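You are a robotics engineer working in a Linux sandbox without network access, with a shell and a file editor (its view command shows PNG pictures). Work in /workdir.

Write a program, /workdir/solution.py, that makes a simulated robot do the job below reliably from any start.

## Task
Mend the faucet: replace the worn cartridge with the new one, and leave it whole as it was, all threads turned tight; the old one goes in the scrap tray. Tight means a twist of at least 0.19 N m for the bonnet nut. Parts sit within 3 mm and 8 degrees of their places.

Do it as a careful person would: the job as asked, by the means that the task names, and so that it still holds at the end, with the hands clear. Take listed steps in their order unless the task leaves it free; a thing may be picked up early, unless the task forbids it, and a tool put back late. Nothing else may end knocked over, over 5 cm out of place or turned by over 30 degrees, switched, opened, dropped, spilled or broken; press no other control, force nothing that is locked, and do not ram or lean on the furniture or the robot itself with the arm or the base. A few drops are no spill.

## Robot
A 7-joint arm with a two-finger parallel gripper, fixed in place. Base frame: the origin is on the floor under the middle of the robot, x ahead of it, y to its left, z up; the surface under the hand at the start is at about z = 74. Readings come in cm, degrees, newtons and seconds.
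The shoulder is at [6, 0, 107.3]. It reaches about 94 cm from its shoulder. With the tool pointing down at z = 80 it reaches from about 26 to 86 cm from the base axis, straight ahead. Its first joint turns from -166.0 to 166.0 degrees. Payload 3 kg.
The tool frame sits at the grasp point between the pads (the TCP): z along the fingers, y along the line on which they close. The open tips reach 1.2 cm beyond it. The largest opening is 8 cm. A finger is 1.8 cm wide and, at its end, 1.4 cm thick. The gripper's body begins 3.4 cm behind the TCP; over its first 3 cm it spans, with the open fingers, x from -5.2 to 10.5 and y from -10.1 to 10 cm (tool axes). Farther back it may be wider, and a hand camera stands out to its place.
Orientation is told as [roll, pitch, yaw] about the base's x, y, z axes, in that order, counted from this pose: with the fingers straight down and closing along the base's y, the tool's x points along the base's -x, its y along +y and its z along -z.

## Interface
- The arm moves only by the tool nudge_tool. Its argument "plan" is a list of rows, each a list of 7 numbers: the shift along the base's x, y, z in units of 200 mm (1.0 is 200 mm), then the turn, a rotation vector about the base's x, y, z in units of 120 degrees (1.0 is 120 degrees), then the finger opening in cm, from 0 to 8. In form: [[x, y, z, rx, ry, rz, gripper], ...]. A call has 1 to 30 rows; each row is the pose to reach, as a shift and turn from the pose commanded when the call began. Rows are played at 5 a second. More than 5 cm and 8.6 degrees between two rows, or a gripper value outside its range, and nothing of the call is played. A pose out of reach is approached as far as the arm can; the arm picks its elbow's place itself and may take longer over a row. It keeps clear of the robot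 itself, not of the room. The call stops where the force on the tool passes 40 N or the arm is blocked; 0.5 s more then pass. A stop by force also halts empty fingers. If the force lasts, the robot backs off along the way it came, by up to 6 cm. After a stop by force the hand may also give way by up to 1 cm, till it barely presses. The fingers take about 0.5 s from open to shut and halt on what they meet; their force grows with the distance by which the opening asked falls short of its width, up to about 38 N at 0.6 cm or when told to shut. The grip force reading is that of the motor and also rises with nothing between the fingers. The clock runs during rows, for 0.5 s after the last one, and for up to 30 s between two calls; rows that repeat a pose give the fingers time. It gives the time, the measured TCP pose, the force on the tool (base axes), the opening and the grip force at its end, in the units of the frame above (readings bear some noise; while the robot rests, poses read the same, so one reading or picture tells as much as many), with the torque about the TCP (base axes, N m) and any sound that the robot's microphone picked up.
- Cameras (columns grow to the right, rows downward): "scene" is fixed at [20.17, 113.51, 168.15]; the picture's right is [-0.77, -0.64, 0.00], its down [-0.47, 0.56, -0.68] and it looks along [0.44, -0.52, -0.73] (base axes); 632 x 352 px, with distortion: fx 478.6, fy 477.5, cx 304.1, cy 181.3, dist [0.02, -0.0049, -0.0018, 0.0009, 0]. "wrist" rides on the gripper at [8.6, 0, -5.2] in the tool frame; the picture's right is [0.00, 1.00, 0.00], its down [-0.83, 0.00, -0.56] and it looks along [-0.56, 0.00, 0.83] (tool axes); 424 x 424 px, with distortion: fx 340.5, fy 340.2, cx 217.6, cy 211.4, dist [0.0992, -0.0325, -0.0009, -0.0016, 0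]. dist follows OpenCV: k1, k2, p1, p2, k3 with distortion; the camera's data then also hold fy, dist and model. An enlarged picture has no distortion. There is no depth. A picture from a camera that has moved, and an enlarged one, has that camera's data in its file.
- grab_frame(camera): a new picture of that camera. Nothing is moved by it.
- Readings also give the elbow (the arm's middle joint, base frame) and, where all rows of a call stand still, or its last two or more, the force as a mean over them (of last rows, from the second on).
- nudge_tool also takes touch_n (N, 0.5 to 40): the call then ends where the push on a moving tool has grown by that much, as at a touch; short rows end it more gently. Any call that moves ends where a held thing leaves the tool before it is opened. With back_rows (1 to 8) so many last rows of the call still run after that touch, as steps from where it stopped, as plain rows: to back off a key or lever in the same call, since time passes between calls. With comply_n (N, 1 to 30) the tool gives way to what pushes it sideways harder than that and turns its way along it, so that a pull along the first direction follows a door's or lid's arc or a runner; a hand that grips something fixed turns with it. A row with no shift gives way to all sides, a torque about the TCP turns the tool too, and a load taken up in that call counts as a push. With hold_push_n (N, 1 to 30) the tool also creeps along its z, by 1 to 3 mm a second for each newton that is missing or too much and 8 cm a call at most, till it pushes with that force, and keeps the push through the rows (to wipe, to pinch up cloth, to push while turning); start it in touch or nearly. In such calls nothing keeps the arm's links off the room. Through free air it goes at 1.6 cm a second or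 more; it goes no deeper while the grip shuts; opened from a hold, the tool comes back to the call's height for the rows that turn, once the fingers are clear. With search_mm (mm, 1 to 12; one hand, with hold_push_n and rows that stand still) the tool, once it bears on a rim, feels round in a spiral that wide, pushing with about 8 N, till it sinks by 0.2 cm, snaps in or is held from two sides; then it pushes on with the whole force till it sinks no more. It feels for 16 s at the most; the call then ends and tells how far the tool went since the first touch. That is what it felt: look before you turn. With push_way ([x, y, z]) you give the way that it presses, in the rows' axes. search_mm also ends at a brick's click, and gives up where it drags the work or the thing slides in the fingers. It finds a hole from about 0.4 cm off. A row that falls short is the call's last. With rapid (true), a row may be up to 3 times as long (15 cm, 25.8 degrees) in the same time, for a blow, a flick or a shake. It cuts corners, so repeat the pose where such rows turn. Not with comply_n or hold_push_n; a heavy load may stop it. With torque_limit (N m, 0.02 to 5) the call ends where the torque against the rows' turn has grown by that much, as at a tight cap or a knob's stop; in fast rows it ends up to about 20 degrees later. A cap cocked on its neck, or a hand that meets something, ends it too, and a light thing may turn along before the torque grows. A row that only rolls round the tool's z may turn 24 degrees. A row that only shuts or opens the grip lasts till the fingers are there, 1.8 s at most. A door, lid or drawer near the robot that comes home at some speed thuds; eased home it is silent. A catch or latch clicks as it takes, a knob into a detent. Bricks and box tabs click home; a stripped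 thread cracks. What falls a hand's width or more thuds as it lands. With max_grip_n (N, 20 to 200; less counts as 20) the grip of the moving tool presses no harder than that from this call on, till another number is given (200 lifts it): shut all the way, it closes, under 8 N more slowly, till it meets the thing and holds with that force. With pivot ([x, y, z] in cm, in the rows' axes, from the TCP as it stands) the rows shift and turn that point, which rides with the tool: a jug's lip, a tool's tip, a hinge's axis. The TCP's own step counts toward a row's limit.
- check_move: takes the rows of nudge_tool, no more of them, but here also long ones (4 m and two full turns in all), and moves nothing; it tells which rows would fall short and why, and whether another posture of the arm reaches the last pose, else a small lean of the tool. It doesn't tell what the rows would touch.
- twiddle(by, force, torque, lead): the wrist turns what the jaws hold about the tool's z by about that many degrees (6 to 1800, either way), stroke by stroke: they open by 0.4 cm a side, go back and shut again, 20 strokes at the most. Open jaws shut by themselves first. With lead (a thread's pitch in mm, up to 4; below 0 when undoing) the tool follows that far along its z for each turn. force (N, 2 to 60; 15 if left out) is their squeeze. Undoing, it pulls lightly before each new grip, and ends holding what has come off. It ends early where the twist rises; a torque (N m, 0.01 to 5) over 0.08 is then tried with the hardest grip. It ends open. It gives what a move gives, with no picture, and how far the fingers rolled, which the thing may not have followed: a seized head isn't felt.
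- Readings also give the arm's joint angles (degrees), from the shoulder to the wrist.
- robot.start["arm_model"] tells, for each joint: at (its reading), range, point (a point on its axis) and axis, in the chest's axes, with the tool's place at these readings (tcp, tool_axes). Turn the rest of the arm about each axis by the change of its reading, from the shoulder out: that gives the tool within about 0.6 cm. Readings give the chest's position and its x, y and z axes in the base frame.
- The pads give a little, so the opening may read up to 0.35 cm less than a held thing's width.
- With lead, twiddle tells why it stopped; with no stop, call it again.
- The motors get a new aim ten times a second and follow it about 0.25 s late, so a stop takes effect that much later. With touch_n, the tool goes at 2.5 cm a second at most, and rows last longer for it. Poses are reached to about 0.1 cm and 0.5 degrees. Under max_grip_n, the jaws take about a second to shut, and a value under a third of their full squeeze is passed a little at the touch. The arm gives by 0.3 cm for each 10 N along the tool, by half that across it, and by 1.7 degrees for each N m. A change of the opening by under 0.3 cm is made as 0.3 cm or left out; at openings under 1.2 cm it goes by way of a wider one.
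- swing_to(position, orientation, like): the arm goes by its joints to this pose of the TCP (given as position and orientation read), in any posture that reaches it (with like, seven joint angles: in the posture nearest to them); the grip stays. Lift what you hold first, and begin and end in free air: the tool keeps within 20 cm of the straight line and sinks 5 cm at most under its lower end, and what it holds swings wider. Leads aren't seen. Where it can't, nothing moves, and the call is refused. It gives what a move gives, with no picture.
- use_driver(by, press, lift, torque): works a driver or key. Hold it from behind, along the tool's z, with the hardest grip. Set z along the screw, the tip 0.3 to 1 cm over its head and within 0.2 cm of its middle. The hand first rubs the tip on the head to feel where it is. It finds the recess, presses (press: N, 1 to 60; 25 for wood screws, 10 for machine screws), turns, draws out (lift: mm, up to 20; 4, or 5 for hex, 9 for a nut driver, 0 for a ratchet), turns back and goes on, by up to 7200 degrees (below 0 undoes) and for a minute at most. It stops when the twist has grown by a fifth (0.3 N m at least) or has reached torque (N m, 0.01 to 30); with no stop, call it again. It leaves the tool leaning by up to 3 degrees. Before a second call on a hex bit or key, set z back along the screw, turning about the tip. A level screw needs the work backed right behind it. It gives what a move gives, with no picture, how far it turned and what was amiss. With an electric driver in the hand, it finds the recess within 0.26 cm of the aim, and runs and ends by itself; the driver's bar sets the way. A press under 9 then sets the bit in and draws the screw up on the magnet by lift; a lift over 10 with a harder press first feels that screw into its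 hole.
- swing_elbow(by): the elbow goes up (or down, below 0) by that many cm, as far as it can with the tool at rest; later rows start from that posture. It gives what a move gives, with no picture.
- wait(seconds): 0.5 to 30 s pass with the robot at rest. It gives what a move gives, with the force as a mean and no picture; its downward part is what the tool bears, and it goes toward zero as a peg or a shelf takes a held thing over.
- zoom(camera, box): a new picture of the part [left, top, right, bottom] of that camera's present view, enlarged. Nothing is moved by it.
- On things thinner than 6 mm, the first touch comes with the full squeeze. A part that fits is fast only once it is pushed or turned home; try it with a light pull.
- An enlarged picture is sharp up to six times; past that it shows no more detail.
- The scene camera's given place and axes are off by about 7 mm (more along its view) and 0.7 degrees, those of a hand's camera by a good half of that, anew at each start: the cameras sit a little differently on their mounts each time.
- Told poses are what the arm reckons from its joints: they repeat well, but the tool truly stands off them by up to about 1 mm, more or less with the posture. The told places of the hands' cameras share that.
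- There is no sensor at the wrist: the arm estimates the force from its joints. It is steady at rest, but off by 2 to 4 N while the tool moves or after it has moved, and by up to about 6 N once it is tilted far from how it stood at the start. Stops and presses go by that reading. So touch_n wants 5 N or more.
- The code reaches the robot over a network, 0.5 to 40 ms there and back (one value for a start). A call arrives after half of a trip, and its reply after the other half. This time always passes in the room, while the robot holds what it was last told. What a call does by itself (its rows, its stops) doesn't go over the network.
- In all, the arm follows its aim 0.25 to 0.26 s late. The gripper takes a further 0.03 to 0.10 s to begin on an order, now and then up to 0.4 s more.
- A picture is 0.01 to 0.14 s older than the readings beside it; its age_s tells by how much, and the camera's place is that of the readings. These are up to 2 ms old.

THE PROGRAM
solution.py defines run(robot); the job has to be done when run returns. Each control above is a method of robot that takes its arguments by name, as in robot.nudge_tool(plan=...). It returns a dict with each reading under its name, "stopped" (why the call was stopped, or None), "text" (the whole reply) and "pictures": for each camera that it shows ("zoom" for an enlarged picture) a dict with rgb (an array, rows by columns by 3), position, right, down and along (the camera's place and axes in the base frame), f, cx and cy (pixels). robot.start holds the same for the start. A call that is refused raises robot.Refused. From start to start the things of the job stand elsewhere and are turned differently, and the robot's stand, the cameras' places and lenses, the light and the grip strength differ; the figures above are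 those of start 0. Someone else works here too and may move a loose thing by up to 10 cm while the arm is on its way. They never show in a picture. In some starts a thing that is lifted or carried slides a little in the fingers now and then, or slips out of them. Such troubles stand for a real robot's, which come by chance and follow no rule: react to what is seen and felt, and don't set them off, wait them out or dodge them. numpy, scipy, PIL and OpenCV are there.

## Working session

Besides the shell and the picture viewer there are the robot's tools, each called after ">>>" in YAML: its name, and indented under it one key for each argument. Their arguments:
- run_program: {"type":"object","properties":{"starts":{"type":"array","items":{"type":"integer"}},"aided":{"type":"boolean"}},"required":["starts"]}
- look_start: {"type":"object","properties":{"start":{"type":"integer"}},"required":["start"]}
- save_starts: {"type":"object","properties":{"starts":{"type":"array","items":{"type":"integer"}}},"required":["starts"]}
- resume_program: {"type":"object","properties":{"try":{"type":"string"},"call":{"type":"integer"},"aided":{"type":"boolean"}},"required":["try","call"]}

Start 0 reads:
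t: 0.0
position: [33.72, 34.86, 112.0]
orientation: [0.0, 0.0, 0.0]
contact_force: [0.0, 0.0, 0.1]
wrist_torque: [0.0, 0.0, 0.0]
grip_width: 8.0
grasp_force: 0.0
joint angles: [50.7, -19.7, 0.7, 132.3, 0.3, 67.4, 51.3]
elbow: [4.11, -2.19, 139.8]
chest position: [0.01, -0.0, 107.3]
chest axes: [[1.0, 0.0, 0.0], [0.0, 1.0, 0.0], [0.0, 0.0, 1.0]]
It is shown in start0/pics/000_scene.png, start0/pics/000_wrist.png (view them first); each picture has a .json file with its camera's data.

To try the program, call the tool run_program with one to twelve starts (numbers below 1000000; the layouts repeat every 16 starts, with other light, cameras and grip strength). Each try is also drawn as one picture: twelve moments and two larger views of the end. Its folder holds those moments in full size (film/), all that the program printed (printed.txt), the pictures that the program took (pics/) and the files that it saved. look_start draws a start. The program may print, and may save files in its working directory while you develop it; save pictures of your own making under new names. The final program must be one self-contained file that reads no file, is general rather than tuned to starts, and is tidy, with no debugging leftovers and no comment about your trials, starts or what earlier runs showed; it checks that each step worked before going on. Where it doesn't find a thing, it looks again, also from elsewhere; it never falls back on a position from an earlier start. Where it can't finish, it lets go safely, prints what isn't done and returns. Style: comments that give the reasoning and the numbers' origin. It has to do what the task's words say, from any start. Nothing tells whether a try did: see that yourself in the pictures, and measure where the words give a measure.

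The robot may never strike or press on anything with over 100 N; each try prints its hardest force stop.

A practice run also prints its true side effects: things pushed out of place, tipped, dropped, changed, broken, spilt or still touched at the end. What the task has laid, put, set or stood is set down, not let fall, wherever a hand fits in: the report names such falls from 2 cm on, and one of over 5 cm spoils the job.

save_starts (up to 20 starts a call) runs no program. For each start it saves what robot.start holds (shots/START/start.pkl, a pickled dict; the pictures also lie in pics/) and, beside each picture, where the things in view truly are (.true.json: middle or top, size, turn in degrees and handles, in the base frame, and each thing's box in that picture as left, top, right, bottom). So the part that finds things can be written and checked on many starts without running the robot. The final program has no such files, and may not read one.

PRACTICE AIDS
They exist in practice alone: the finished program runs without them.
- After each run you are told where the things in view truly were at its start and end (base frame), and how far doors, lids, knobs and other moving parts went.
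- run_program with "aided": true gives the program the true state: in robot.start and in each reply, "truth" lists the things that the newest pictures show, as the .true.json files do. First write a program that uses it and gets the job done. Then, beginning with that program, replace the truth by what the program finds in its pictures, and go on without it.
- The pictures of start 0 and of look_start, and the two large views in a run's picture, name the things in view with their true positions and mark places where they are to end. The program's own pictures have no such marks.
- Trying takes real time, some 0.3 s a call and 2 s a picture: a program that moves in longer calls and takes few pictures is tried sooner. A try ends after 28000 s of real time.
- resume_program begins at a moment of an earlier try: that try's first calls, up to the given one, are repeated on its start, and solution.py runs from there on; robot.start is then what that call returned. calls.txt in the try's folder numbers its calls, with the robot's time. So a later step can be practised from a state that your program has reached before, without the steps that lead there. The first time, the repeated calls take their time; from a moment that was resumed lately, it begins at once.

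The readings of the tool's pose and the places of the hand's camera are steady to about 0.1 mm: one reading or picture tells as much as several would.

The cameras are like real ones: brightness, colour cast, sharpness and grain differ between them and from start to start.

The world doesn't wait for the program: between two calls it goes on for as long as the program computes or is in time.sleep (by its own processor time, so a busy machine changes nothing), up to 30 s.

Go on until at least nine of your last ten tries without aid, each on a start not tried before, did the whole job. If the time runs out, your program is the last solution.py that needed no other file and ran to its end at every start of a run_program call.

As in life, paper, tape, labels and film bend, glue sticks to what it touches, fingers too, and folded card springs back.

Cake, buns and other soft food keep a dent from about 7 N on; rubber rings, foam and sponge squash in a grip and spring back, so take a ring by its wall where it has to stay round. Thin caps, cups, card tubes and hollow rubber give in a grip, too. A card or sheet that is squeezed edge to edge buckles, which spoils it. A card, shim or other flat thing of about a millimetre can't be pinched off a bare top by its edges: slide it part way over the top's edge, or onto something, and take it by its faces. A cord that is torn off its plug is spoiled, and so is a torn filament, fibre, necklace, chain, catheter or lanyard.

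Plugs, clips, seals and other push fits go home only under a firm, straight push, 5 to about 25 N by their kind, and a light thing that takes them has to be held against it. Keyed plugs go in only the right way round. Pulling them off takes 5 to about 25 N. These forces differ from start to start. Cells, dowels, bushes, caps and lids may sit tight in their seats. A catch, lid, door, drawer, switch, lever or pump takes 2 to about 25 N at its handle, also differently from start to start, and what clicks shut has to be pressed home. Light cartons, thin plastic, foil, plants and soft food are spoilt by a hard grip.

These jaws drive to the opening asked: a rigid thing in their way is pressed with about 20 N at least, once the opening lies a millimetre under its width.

```bash
cd /workdir; ls -laR . | head -50; cat start0/pics/*.json; nproc; python3 -c "import cv2, scipy, numpy; print(cv2.__version__, scipy.__version__, numpy.__version__)"
```

```text
.:
total 16
drwxr-xr-x  4 agent agent 4096 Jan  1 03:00 .
drwxr-xr-x 22 root  root  4096 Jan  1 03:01 ..
drwxr-xr-x  2 agent agent 4096 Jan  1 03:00 pics
drwxr-xr-x  3 agent agent 4096 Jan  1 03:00 start0

./pics:
total 8
drwxr-xr-x 2 agent agent 4096 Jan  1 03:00 .
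drwxr-xr-x 4 agent agent 4096 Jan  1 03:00 ..

./start0:
total 12
drwxr-xr-x 3 agent agent 4096 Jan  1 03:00 .
drwxr-xr-x 4 agent agent 4096 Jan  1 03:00 ..
drwxr-xr-x 2 agent agent 4096 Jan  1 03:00 pics

./start0/pics:
total 620
drwxr-xr-x 2 agent agent   4096 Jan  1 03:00 .
drwxr-xr-x 3 agent agent   4096 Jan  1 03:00 ..
-rw-r--r-- 1 agent agent    274 Jan  1  1970 000_scene.json
-rw-r--r-- 1 agent agent 353764 Jan  1  1970 000_scene.png
-rw-r--r-- 1 agent agent    273 Jan  1  1970 000_wrist.json
-rw-r--r-- 1 agent agent 259015 Jan  1  1970 000_wrist.png
{"position": [20.17, 113.51, 168.15], "right": [-0.7672, -0.6414, 0.0], "down": [-0.4686, 0.5605, -0.6829], "along": [0.438, -0.5239, -0.7305], "f": 478.6, "cx": 304.1, "cy": 181.3, "fy": 477.5, "dist": [0.02, -0.0049, -0.0018, 0.0009, 0], "model": "radial", "age_s": 0.103}{"position": [25.06, 34.83, 117.14], "right": [0.0002, 1.0, 0.0006], "down": [0.8269, -0.0006, 0.5625], "along": [0.5625, 0.0004, -0.8269], "f": 340.5, "cx": 217.6, "cy": 211.4, "fy": 340.2, "dist": [0.0992, -0.0325, -0.0009, -0.0016, 0], "model": "radial", "age_s": 0.035}2
4.12.0 1.16.1 2.3.5
```

View /workdir/start0/pics/000_scene.png

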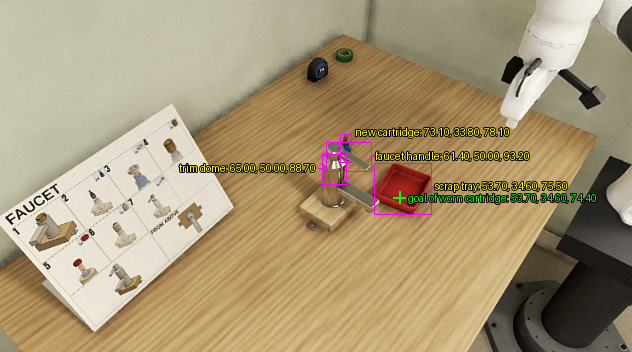

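View /workdir/start0/pics/000_wrist.png

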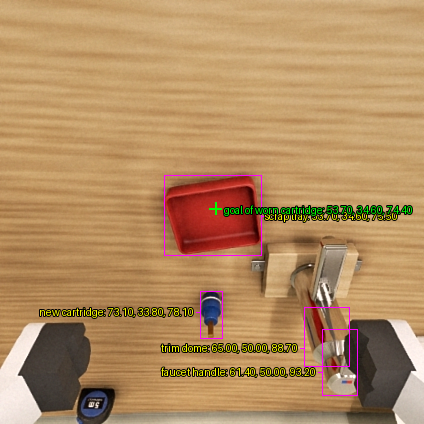

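>>> save_starts:
  starts: [0,1,2,3,4,5,6,7,8,9,10,11,12,13,14,15]

```text
shots/0: start.pkl, pics/000_scene.true.json, pics/000_wrist.true.json
shots/1: start.pkl, pics/000_scene.true.json, pics/000_wrist.true.json
shots/2: start.pkl, pics/000_scene.true.json, pics/000_wrist.true.json
shots/3: start.pkl, pics/000_scene.true.json, pics/000_wrist.true.json
shots/4: start.pkl, pics/000_scene.true.json, pics/000_wrist.true.json
shots/5: start.pkl, pics/000_scene.true.json, pics/000_wrist.true.json
shots/6: start.pkl, pics/000_scene.true.json, pics/000_wrist.true.json
shots/7: start.pkl, pics/000_scene.true.json, pics/000_wrist.true.json
shots/8: start.pkl, pics/000_scene.true.json, pics/000_wrist.true.json
shots/9: start.pkl, pics/000_scene.true.json, pics/000_wrist.true.json
shots/10: start.pkl, pics/000_scene.true.json, pics/000_wrist.true.json
shots/11: start.pkl, pics/000_scene.true.json, pics/000_wrist.true.json
shots/12: start.pkl, pics/000_scene.true.json, pics/000_wrist.true.json
shots/13: start.pkl, pics/000_scene.true.json, pics/000_wrist.true.json
shots/14: start.pkl, pics/000_scene.true.json, pics/000_wrist.true.json
shots/15: start.pkl, pics/000_scene.true.json, pics/000_wrist.true.json
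```

```bash
cd /workdir; cat > solution.py <<'E'
def run(robot):
    print({k:v for k,v in robot.start.items() if k!='pictures'})
    for box in ([0,95,240,335],[0,170,110,280],[60,140,170,250],[110,100,220,210],[50,215,160,325],[130,170,240,280],[290,125,400,235],[315,130,365,190]):
        r=robot.zoom(camera='scene',box=box)
        print(r['text'])
    for box in ([240,220,424,404],[180,280,250,350],[300,320,390,410]):
        r=robot.zoom(camera='wrist',box=box)
        print(r['text'])
E
```

```text
(no output)
```

>>> run_program:
  starts: [0]
  aided: true

```text
start 0: the program ran to its end; ended at 0 s after 11 calls; force stops 0; side effects: none; picture: runs/002_start0/film.png
truly, at the start (base frame, cm): new cartridge middle [73.1, 33.8, 78.1], turned 94.0 degrees; faucet handle middle [61.4, 50.0, 93.2], turned -90.0 degrees; trim dome middle [65.0, 50.0, 88.7], turned -90.0 degrees; scrap tray top [53.7, 34.6, 74.4], turned 100.0 degrees; scrap tray middle [53.7, 34.6, 75.5], turned 100.0 degrees
truly, at the end (base frame, cm): new cartridge middle [73.1, 33.8, 78.1], turned 94.0 degrees; faucet handle middle [61.4, 50.0, 93.2], turned -90.0 degrees; trim dome middle [65.0, 50.0, 88.7], turned -90.0 degrees; scrap tray top [53.7, 34.6, 74.4], turned 100.0 degrees; scrap tray middle [53.7, 34.6, 75.5], turned 100.0 degrees
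.1]\nwrist_torque: [0.0, 0.0, 0.0]\ngrip_width: 8.0\ngrasp_force: 0.0\njoint angles: [50.7, -19.7, 0.7, 132.3, 0.3, 67.4, 51.3]\nelbow: [4.11, -2.19, 139.8]\nchest position: [0.01, -0.0, 107.3]\nchest axes: [[1.0, 0.0, 0.0], [0.0, 1.0, 0.0], [0.0, 0.0, 1.0]]', 't': 0.0, 'position': [33.72, 34.86, 112.0], 'orientation': [0.0, 0.0, 0.0], 'contact_force': [0.0, 0.0, 0.1], 'wrist_torque': [0.0, 0.0, 0.0], 'grip_width': 8.0, 'grasp_force': 0.0, 'joint angles': [50.7, -19.7, 0.7, 132.3, 0.3, 67.4, 51.3], 'elbow': [4.11, -2.19, 139.8], 'chest position': [0.01, -0.0, 107.3], 'chest axes': [[1.0, 0.0, 0.0], [0.0, 1.0, 0.0], [0.0, 0.0, 1.0]], 'truth': [{'name': 'new cartridge', 'centre': [73.1, 33.8, 78.1], 'size': [4.0, 3.5, 8.2], 'yaw': 94.0, 'tilt': 0, 'foot_top_z': [74.0, 82.2]}, {'name': 'faucet handle', 'centre': [61.4, 50.0, 93.2], 'size': [4.0, 11.2, 2.7], 'yaw': -90.0, 'tilt': 3, 'foot_top_z': [91.6, 94.9]}, {'name': 'trim dome', 'centre': [65.0, 50.0, 88.7], 'size': [5.5, 5.5, 6.4], 'yaw': -90.0, 'tilt': 0, 'foot_top_z': [85.5, 91.9]}, {'name': 'scrap tray', 'top': [53.7, 34.6, 74.4], 'size': [12.2, 10.2], 'yaw': 100.0}, {'name': 'scrap tray', 'centre': [53.7, 34.6, 75.5], 'size': [13.0, 11.0, 3.0], 'yaw': 100.0, 'tilt': 0, 'foot_top_z': [74.0, 77.0]}], 'arm_model': {'at': [50.75, -19.67, 0.67, 132.27, 0.26, 67.43, 51.29], 'range': [[-164.0, 164.0], [-99.0, 99.0], [-164.0, 164.0], [6.0, 174.0], [-164.0, 164.0], [-33.0, 179.0], [-209.0, 119.0]], 'point': [[6.0, 0.0, 0.0], [6.0, 0.0, 0.0], [-0.73, -8.24, 29.76], [4.11, -2.16, 32.53], [28.24, 27.99, 25.39], [28.24, 27.99, 25.39], [33.74, 34.86, 14.69]], 'axis': [[0.0, 0.0, 1.0], [-0.7744, 0.6328, 0.0], [-0.213, -0.2607, 0.9416], [-0.7813, 0.6242, -0.0039], [0.5775, 0.7203, -0.3843], [-0.7802, 0.6255, 0.0002], [-0.0004, -0.0002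, -1.0]], 'slides': [False, False, False, False, False, False, False], 'tcp': [33.73, 34.86, 4.69], 'tool_axes': [[-1.0, 0.0002, 0.0004], [0.0002, 1.0, -0.0002], [-0.0004, -0.0002, -1.0]]}}
1.46 times; it has an f, cx and cy of its own
3.19 times; it has an f, cx and cy of its own
3.19 times; it has an f, cx and cy of its own
3.19 times; it has an f, cx and cy of its own
3.19 times; it has an f, cx and cy of its own
3.18 times; it has an f, cx and cy of its own
3.18 times; it has an f, cx and cy of its own
5.84 times; it has an f, cx and cy of its own
2.36 times; it has an f, cx and cy of its own
6.08 times; it has an f, cx and cy of its own
4.83 times; it has an f, cx and cy of its own
```

```bash
cd /workdir; ls -R runs | head -60; cat runs/002_start0/calls.txt; for i in $(seq 0 15); do python3 - <<E
import json,pickle
s=pickle.load(open('shots/$i/start.pkl','rb'))
print($i, s['position'], s['orientation'], s['chest position'], s['joint angles'], s['pictures']['scene']['position'])
d=json.load(open('shots/$i/pics/000_scene.true.json'))
for t in (d if isinstance(d,list) else d.get('things',d)): print('    ',t)
E
done
```

```text
runs:
002_start0

runs/002_start0:
calls.txt
film
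film.png
pics
printed.txt
solution.py

runs/002_start0/film:
00_0s.png
01_0s.png
02_0s.png
03_0s.png
04_0s.png
05_0s.png
06_0s.png
07_0s.png
08_0s.png
09_0s.png
10_0s.png
11_0s.png

runs/002_start0/pics:
000_scene.json
000_scene.png
000_wrist.json
000_wrist.png
001_zoom.json
001_zoom.png
002_zoom.json
002_zoom.png
003_zoom.json
003_zoom.png
004_zoom.json
004_zoom.png
005_zoom.json
005_zoom.png
006_zoom.json
006_zoom.png
007_zoom.json
007_zoom.png
008_zoom.json
008_zoom.png
009_zoom.json
009_zoom.png
010_zoom.json
010_zoom.png
011_zoom.json
011_zoom.png
1 0.0 s zoom
2 0.1 s zoom
3 0.1 s zoom
4 0.1 s zoom
5 0.2 s zoom
6 0.2 s zoom
7 0.2 s zoom
8 0.3 s zoom
9 0.3 s zoom
10 0.4 s zoom
11 0.4 s zoom
0 [33.72, 34.86, 112.0] [0.0, 0.0, 0.0] [0.01, -0.0, 107.3] [50.7, -19.7, 0.7, 132.3, 0.3, 67.4, 51.3] [ 20.17 113.51 168.15]
     {'name': 'new cartridge', 'centre': [73.1, 33.8, 78.1], 'size': [4.0, 3.5, 8.2], 'yaw': 94.0, 'tilt': 0, 'foot_top_z': [74.0, 82.2], 'box': [340, 134, 351, 162]}
     {'name': 'faucet handle', 'centre': [61.4, 50.0, 93.2], 'size': [4.0, 11.2, 2.7], 'yaw': -90.0, 'tilt': 3, 'foot_top_z': [91.6, 94.9], 'box': [326, 142, 371, 171]}
     {'name': 'trim dome', 'centre': [65.0, 50.0, 88.7], 'size': [5.5, 5.5, 6.4], 'yaw': -90.0, 'tilt': 0, 'foot_top_z': [85.5, 91.9], 'box': [322, 154, 346, 184]}
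     {'name': 'scrap tray', 'top': [53.7, 34.6, 74.4], 'size': [12.2, 10.2], 'yaw': 100.0}
     {'name': 'scrap tray', 'centre': [53.7, 34.6, 75.5], 'size': [13.0, 11.0, 3.0], 'yaw': 100.0, 'tilt': 0, 'foot_top_z': [74.0, 77.0], 'box': [374, 163, 431, 214]}
1 [-16.64, 45.59, 118.06] [0.0, 0.0, 0.0] [0.01, 0.01, 107.3] [109.8, -9.7, 6.1, 113.4, 1.1, 76.2, 115.5] [ 86.4   14.65 180.09]
     {'name': 'new cartridge', 'centre': [29.7, 50.8, 78.1], 'size': [4.0, 3.5, 8.2], 'yaw': 50.0, 'tilt': 0, 'foot_top_z': [74.0, 82.2], 'box': [308, 272, 324, 297]}
     {'name': 'faucet handle', 'centre': [20.0, 66.4, 93.2], 'size': [4.0, 11.2, 2.7], 'yaw': 0.0, 'tilt': 3, 'foot_top_z': [91.6, 94.9], 'box': [330, 179, 370, 203]}
     {'name': 'trim dome', 'centre': [20.0, 70.0, 88.7], 'size': [5.5, 5.5, 6.4], 'yaw': 0.0, 'tilt': 0, 'foot_top_z': [85.5, 91.9], 'box': [349, 191, 372, 216]}
     {'name': 'scrap tray', 'top': [35.9, 64.0, 74.4], 'size': [12.2, 10.2], 'yaw': -2.0}
2 [39.07, -4.14, 112.29] [0.1, -0.1, -0.1] [-0.01, 0.01, 107.31] [-3.1, -41.3, -3.4, 148.5, -2.2, 72.6, -4.9] [ 24.52  96.6  151.59]
     {'name': 'new cartridge', 'centre': [60.7, 14.9, 78.1], 'size': [4.0, 3.5, 8.2], 'yaw': 143.0, 'tilt': 0, 'foot_top_z': [74.0, 82.2], 'box': [372, 189, 387, 222]}
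     {'name': 'faucet handle', 'centre': [61.4, 35.0, 93.2], 'size': [4.0, 11.2, 2.7], 'yaw': -90.0, 'tilt': 3, 'foot_top_z': [91.6, 94.9], 'box': [308, 179, 362, 209]}
     {'name': 'trim dome', 'centre': [65.0, 35.0, 88.7], 'size': [5.5, 5.5, 6.4], 'yaw': -90.0, 'tilt': 0, 'foot_top_z': [85.5, 91.9], 'box': [305, 195, 332, 229]}
     {'name': 'scrap tray', 'top': [66.0, 2.0, 74.4], 'size': [12.2, 10.2], 'yaw': -90.0}
3 [45.43, 1.1, 113.79] [0.0, 0.0, 0.0] [-0.0, 0.01, 107.3] [0.4, -29.6, 1.0, 138.1, 0.5, 71.4, 1.2] [-17.16  93.3  145.27]
     {'name': 'new cartridge', 'centre': [62.4, 30.1, 78.1], 'size': [4.0, 3.5, 8.2], 'yaw': -74.0, 'tilt': 0, 'foot_top_z': [74.0, 82.2], 'box': [340, 168, 353, 198]}
     {'name': 'faucet handle', 'centre': [54.0, 46.9, 93.2], 'size': [4.0, 11.2, 2.7], 'yaw': -45.0, 'tilt': 3, 'foot_top_z': [91.6, 94.9], 'box': [285, 154, 336, 173]}
     {'name': 'trim dome', 'centre': [56.6, 49.5, 88.7], 'size': [5.5, 5.5, 6.4], 'yaw': -45.0, 'tilt': 0, 'foot_top_z': [85.5, 91.9], 'box': [283, 169, 307, 199]}
     {'name': 'scrap tray', 'top': [80.6, 26.9, 74.4], 'size': [12.2, 10.2], 'yaw': -45.0}
4 [29.33, 38.67, 116.29] [0.0, 0.0, 0.0] [-0.01, -0.0, 107.3] [57.2, -19.6, 1.5, 125.9, 0.5, 73.7, 58.4] [ 28.71 122.72 149.93]
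     {'name': 'new cartridge', 'centre': [75.0, 35.0, 78.1], 'size': [4.0, 3.5, 8.2], 'yaw': 143.0, 'tilt': 0, 'foot_top_z': [74.0, 82.2], 'box': [304, 157, 317, 187]}
     {'name': 'faucet handle', 'centre': [61.4, 45.0, 93.2], 'size': [4.0, 11.2, 2.7], 'yaw': -90.0, 'tilt': 3, 'foot_top_z': [91.6, 94.9], 'box': [321, 143, 369, 165]}
     {'name': 'trim dome', 'centre': [65.0, 45.0, 88.7], 'size': [5.5, 5.5, 6.4], 'yaw': -90.0, 'tilt': 0, 'foot_top_z': [85.5, 91.9], 'box': [316, 157, 341, 186]}
     {'name': 'scrap tray', 'top': [66.0, 12.0, 74.4], 'size': [12.2, 10.2], 'yaw': -90.0}
5 [0.84, 48.52, 117.19] [0.1, 0.0, 0.0] [-0.02, 0.01, 107.3] [62.0, -15.7, 30.4, 118.3, 8.1, 75.3, 89.4] [-60.18  48.34 162.89]
     {'name': 'new cartridge', 'centre': [18.8, 62.4, 78.1], 'size': [4.0, 3.5, 8.2], 'yaw': -89.0, 'tilt': 0, 'foot_top_z': [74.0, 82.2], 'box': [345, 150, 360, 177]}
     {'name': 'faucet handle', 'centre': [0.0, 66.4, 93.2], 'size': [4.0, 11.2, 2.7], 'yaw': 0.0, 'tilt': 3, 'foot_top_z': [91.6, 94.9], 'box': [293, 156, 345, 179]}
     {'name': 'trim dome', 'centre': [0.0, 70.0, 88.7], 'size': [5.5, 5.5, 6.4], 'yaw': 0.0, 'tilt': 0, 'foot_top_z': [85.5, 91.9], 'box': [291, 169, 316, 199]}
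     {'name': 'scrap tray', 'top': [33.0, 71.0, 74.4], 'size': [12.2, 10.2], 'yaw': 0.0}
6 [40.82, 30.69, 114.1] [0.0, 0.0, 0.0] [0.01, -0.01, 107.28] [40.1, -16.9, 1.2, 126.6, 0.4, 70.4, 41.0] [-68.36  -3.   186.15]
     {'name': 'new cartridge', 'centre': [12.8, 78.9, 78.1], 'size': [4.0, 3.5, 8.2], 'yaw': 106.0, 'tilt': 0, 'foot_top_z': [74.0, 82.2], 'box': [273, 180, 281, 203]}
     {'name': 'faucet handle', 'centre': [0.0, 66.4, 93.2], 'size': [4.0, 11.2, 2.7], 'yaw': 0.0, 'tilt': 3, 'foot_top_z': [91.6, 94.9], 'box': [259, 180, 291, 204]}
     {'name': 'trim dome', 'centre': [0.0, 70.0, 88.7], 'size': [5.5, 5.5, 6.4], 'yaw': 0.0, 'tilt': 0, 'foot_top_z': [85.5, 91.9], 'box': [256, 191, 275, 214]}
     {'name': 'scrap tray', 'top': [33.0, 71.0, 74.4], 'size': [12.2, 10.2], 'yaw': 0.0}
7 [45.69, -15.7, 108.43] [0.0, 0.0, 0.1] [0.0, 0.01, 107.31] [-11.2, -21.9, -9.7, 139.3, -4.1, 62.3, -18.3] [ 45.4  125.45 149.34]
     {'name': 'new cartridge', 'centre': [54.3, 23.0, 78.1], 'size': [4.0, 3.5, 8.2], 'yaw': -60.0, 'tilt': 0, 'foot_top_z': [74.0, 82.2], 'box': [373, 162, 387, 191]}
     {'name': 'faucet handle', 'centre': [61.4, 40.0, 93.2], 'size': [4.0, 11.2, 2.7], 'yaw': -90.0, 'tilt': 3, 'foot_top_z': [91.6, 94.9], 'box': [321, 145, 370, 164]}
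     {'name': 'trim dome', 'centre': [65.0, 40.0, 88.7], 'size': [5.5, 5.5, 6.4], 'yaw': -90.0, 'tilt': 0, 'foot_top_z': [85.5, 91.9], 'box': [317, 160, 341, 189]}
     {'name': 'scrap tray', 'top': [66.0, 7.0, 74.4], 'size': [12.2, 10.2], 'yaw': -90.0}
8 [11.81, 44.94, 112.24] [0.0, 0.0, 0.0] [0.0, -0.01, 107.3] [74.9, -18.6, 7.0, 130.7, 2.4, 67.7, 80.6] [ -8.34  67.14 172.24]
     {'name': 'new cartridge', 'centre': [61.1, 48.6, 78.1], 'size': [4.0, 3.5, 8.2], 'yaw': -154.0, 'tilt': 0, 'foot_top_z': [74.0, 82.2], 'box': [341, 187, 356, 213]}
     {'name': 'faucet handle', 'centre': [46.9, 54.0, 93.2], 'size': [4.0, 11.2, 2.7], 'yaw': -45.0, 'tilt': 3, 'foot_top_z': [91.6, 94.9], 'box': [316, 192, 365, 228]}
     {'name': 'trim dome', 'centre': [49.5, 56.6, 88.7], 'size': [5.5, 5.5, 6.4], 'yaw': -45.0, 'tilt': 0, 'foot_top_z': [85.5, 91.9], 'box': [312, 204, 338, 236]}
     {'name': 'scrap tray', 'top': [73.5, 33.9, 74.4], 'size': [12.2, 10.2], 'yaw': -45.0}
9 [29.41, 38.66, 113.37] [0.0, 0.0, 0.0] [-0.0, -0.02, 107.3] [58.6, -19.0, 0.2, 129.6, 0.0, 69.4, 58.7] [  7.22 106.75 140.54]
     {'name': 'new cartridge', 'centre': [68.5, 32.4, 78.1], 'size': [4.0, 3.5, 8.2], 'yaw': 165.0, 'tilt': 0, 'foot_top_z': [74.0, 82.2], 'box': [318, 208, 333, 240]}
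     {'name': 'faucet handle', 'centre': [61.4, 45.0, 93.2], 'size': [4.0, 11.2, 2.7], 'yaw': -90.0, 'tilt': 3, 'foot_top_z': [91.6, 94.9], 'box': [290, 182, 338, 208]}
     {'name': 'trim dome', 'centre': [65.0, 45.0, 88.7], 'size': [5.5, 5.5, 6.4], 'yaw': -90.0, 'tilt': 0, 'foot_top_z': [85.5, 91.9], 'box': [287, 199, 313, 231]}
     {'name': 'scrap tray', 'top': [66.0, 12.0, 74.4], 'size': [12.2, 10.2], 'yaw': -90.0}
10 [39.43, 11.42, 108.65] [0.0, 0.0, 0.0] [0.0, 0.0, 107.31] [18.2, -35.9, 0.5, 150.3, 0.4, 65.6, 18.5] [ 33.95 125.81 190.74]
     {'name': 'new cartridge', 'centre': [82.6, 31.4, 78.1], 'size': [4.0, 3.5, 8.2], 'yaw': -119.0, 'tilt': 0, 'foot_top_z': [74.0, 82.2], 'box': [288, 162, 298, 185]}
     {'name': 'faucet handle', 'centre': [66.4, 45.0, 93.2], 'size': [4.0, 11.2, 2.7], 'yaw': -90.0, 'tilt': 3, 'foot_top_z': [91.6, 94.9], 'box': [304, 173, 344, 194]}
     {'name': 'trim dome', 'centre': [70.0, 45.0, 88.7], 'size': [5.5, 5.5, 6.4], 'yaw': -90.0, 'tilt': 0, 'foot_top_z': [85.5, 91.9], 'box': [302, 184, 321, 207]}
     {'name': 'scrap tray', 'top': [71.0, 12.0, 74.4], 'size': [12.2, 10.2], 'yaw': -90.0}
11 [39.29, 11.97, 107.99] [0.0, 0.0, 0.0] [-0.01, 0.0, 107.31] [20.2, -35.5, -0.4, 151.1, -0.2, 64.4, 20.0] [ 40.68 121.14 143.39]
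     {'name': 'new cartridge', 'centre': [58.2, 40.5, 78.1], 'size': [4.0, 3.5, 8.2], 'yaw': 43.0, 'tilt': 0, 'foot_top_z': [74.0, 82.2], 'box': [325, 195, 340, 227]}
     {'name': 'faucet handle', 'centre': [61.4, 45.0, 93.2], 'size': [4.0, 11.2, 2.7], 'yaw': -90.0, 'tilt': 3, 'foot_top_z': [91.6, 94.9], 'box': [292, 152, 344, 171]}
     {'name': 'trim dome', 'centre': [65.0, 45.0, 88.7], 'size': [5.5, 5.5, 6.4], 'yaw': -90.0, 'tilt': 0, 'foot_top_z': [85.5, 91.9], 'box': [288, 167, 314, 198]}
     {'name': 'scrap tray', 'top': [66.0, 12.0, 74.4], 'size': [12.2, 10.2], 'yaw': -90.0}
     {'name': 'scrap tray', 'centre': [66.0, 12.0, 75.5], 'size': [13.0, 11.0, 3.0], 'yaw': -90.0, 'tilt': 0, 'foot_top_z': [74.0, 77.0], 'box': [310, 140, 353, 174]}
12 [48.48, -17.34, 113.71] [0.0, 0.0, 0.0] [0.0, -0.01, 107.32] [-5.5, -18.4, -15.0, 127.9, -5.0, 70.1, -18.1] [  5.64 -30.67 150.31]
     {'name': 'new cartridge', 'centre': [74.6, 26.3, 78.1], 'size': [4.0, 3.5, 8.2], 'yaw': 135.0, 'tilt': 0, 'foot_top_z': [74.0, 82.2], 'box': [280, 180, 297, 212]}
     {'name': 'faucet handle', 'centre': [66.4, 40.0, 93.2], 'size': [4.0, 11.2, 2.7], 'yaw': -90.0, 'tilt': 3, 'foot_top_z': [91.6, 94.9], 'box': [195, 122, 237, 150]}
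     {'name': 'trim dome', 'centre': [70.0, 40.0, 88.7], 'size': [5.5, 5.5, 6.4], 'yaw': -90.0, 'tilt': 0, 'foot_top_z': [85.5, 91.9], 'box': [217, 136, 242, 166]}
     {'name': 'scrap tray', 'top': [71.0, 7.0, 74.4], 'size': [12.2, 10.2], 'yaw': -90.0}
13 [35.39, 20.86, 115.35] [0.1, 0.0, 0.1] [0.01, -0.01, 107.3] [33.1, -36.3, 1.8, 140.7, 1.2, 75.5, 34.2] [ 44.54 129.78 149.93]
     {'name': 'new cartridge', 'centre': [71.6, 21.1, 78.1], 'size': [4.0, 3.5, 8.2], 'yaw': 133.0, 'tilt': 0, 'foot_top_z': [74.0, 82.2], 'box': [335, 134, 343, 156]}
     {'name': 'faucet handle', 'centre': [66.4, 40.0, 93.2], 'size': [4.0, 11.2, 2.7], 'yaw': -90.0, 'tilt': 3, 'foot_top_z': [91.6, 94.9], 'box': [319, 124, 362, 140]}
     {'name': 'trim dome', 'centre': [70.0, 40.0, 88.7], 'size': [5.5, 5.5, 6.4], 'yaw': -90.0, 'tilt': 0, 'foot_top_z': [85.5, 91.9], 'box': [316, 136, 336, 162]}
     {'name': 'scrap tray', 'top': [71.0, 7.0, 74.4], 'size': [12.2, 10.2], 'yaw': -90.0}
14 [17.16, 39.22, 116.21] [0.1, 0.1, 0.0] [0.0, -0.01, 107.29] [71.6, -27.5, 2.0, 132.9, 1.1, 74.5, 73.2] [-74.16  54.25 142.45]
     {'name': 'new cartridge', 'centre': [25.5, 68.9, 78.1], 'size': [4.0, 3.5, 8.2], 'yaw': 52.0, 'tilt': 0, 'foot_top_z': [74.0, 82.2], 'box': [326, 159, 335, 185]}
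     {'name': 'faucet handle', 'centre': [10.0, 66.4, 93.2], 'size': [4.0, 11.2, 2.7], 'yaw': 0.0, 'tilt': 3, 'foot_top_z': [91.6, 94.9], 'box': [307, 143, 357, 162]}
     {'name': 'trim dome', 'centre': [10.0, 70.0, 88.7], 'size': [5.5, 5.5, 6.4], 'yaw': 0.0, 'tilt': 0, 'foot_top_z': [85.5, 91.9], 'box': [304, 157, 327, 187]}
     {'name': 'scrap tray', 'top': [37.5, 67.7, 74.4], 'size': [12.2, 10.2], 'yaw': 77.0}
15 [19.01, 48.8, 109.97] [0.0, 0.0, 0.0] [-0.0, 0.0, 107.29] [74.6, -8.5, 0.4, 124.0, 0.1, 64.4, 75.0] [ 22.01   3.48 171.43]
     {'name': 'new cartridge', 'centre': [75.4, 34.4, 78.1], 'size': [4.0, 3.5, 8.2], 'yaw': 74.0, 'tilt': 0, 'foot_top_z': [74.0, 82.2], 'box': [377, 203, 392, 229]}
     {'name': 'faucet handle', 'centre': [61.4, 45.0, 93.2], 'size': [4.0, 11.2, 2.7], 'yaw': -90.0, 'tilt': 3, 'foot_top_z': [91.6, 94.9], 'box': [293, 163, 336, 199]}
     {'name': 'trim dome', 'centre': [65.0, 45.0, 88.7], 'size': [5.5, 5.5, 6.4], 'yaw': -90.0, 'tilt': 0, 'foot_top_z': [85.5, 91.9], 'box': [314, 176, 339, 203]}
     {'name': 'scrap tray', 'top': [61.4, 25.2, 74.4], 'size': [12.2, 10.2], 'yaw': -99.0}
```

```bash
cd /workdir; mkdir -p tools tmp; cat > tools/mont.py <<'E'
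import sys
from PIL import Image, ImageDraw
# mont.py out cols cell files...
out, cols, cell = sys.argv[1], int(sys.argv[2]), int(sys.argv[3])
fs = sys.argv[4:]
ims=[]
for f in fs:
    im=Image.open(f).convert('RGB'); s=cell/im.width
    im=im.resize((cell,int(im.height*s)),Image.LANCZOS)
    d=ImageDraw.Draw(im); d.text((2,2),'/'.join(f.split('/')[-3:]).replace('pics/','').replace('.png',''),fill=(255,255,0))
    ims.append(im)
h=max(i.height for i in ims); rows=(len(ims)+cols-1)//cols
M=Image.new('RGB',(cols*cell,rows*h))
for k,i in enumerate(ims): M.paste(i,((k%cols)*cell,(k//cols)*h))
M.save(out)
E
P=runs/002_start0/pics; python3 tools/mont.py tmp/m.png 3 560 $P/002_zoom.png $P/003_zoom.png $P/004_zoom.png $P/005_zoom.png $P/006_zoom.png $P/007_zoom.png; python3 tools/mont.py tmp/m2.png 2 560 $P/008_zoom.png $P/009_zoom.png $P/010_zoom.png $P/011_zoom.png
```

```text
(no output)
```

View /workdir/tmp/m.png

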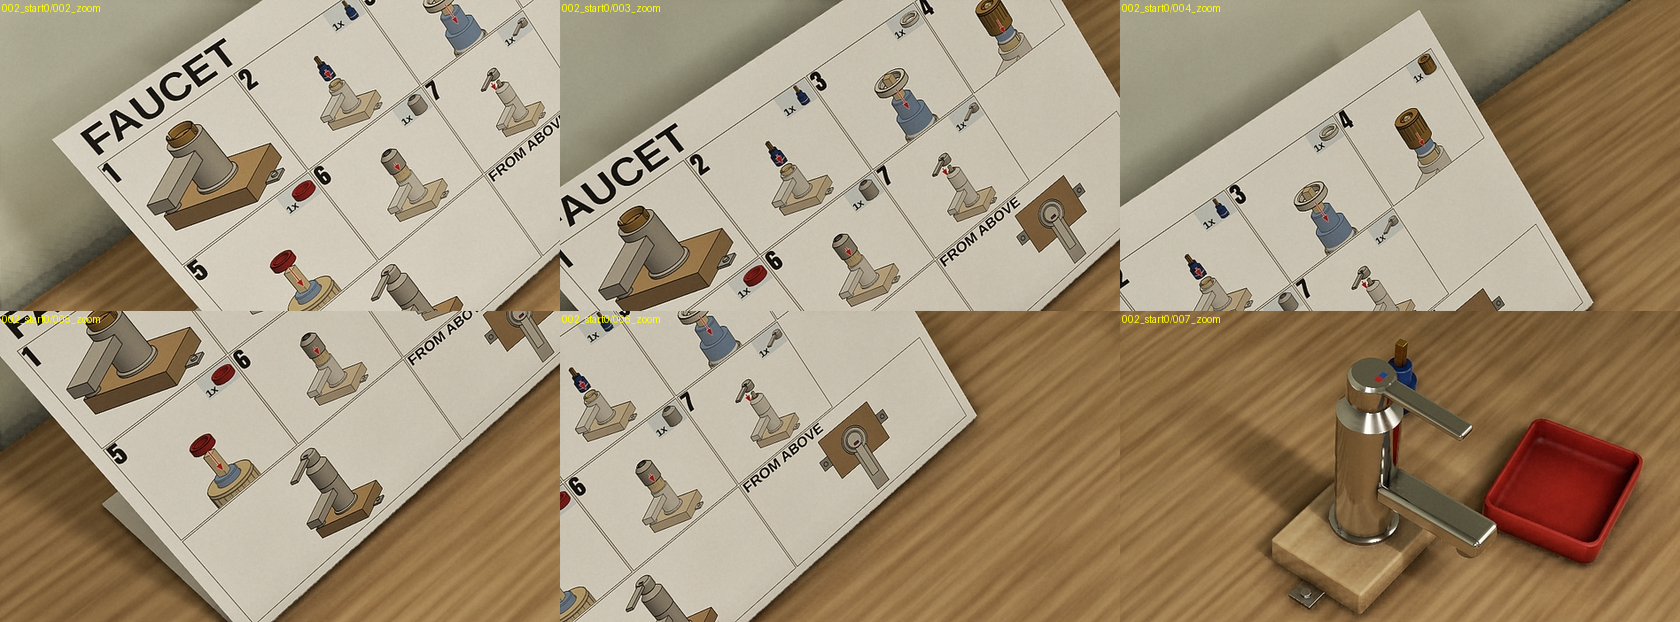

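View /workdir/tmp/m2.png

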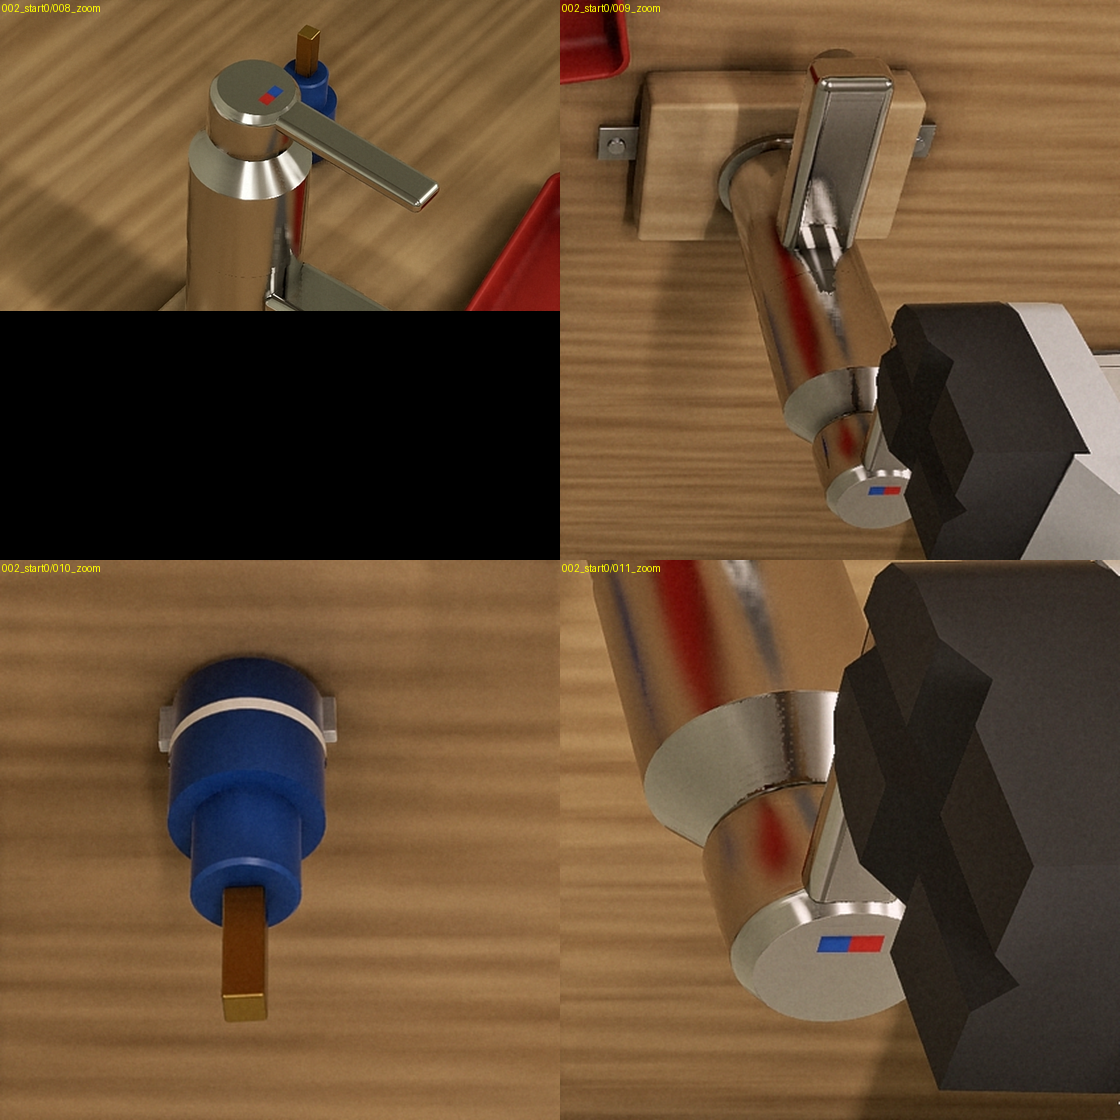

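```bash
cd /workdir; python3 tools/mont.py tmp/m.png 4 480 $(for i in $(seq 0 15); do echo shots/$i/pics/000_scene.png; done); python3 tools/mont.py tmp/m2.png 4 400 $(for i in $(seq 0 15); do echo shots/$i/pics/000_wrist.png; done)
```

```text
(no output)
```

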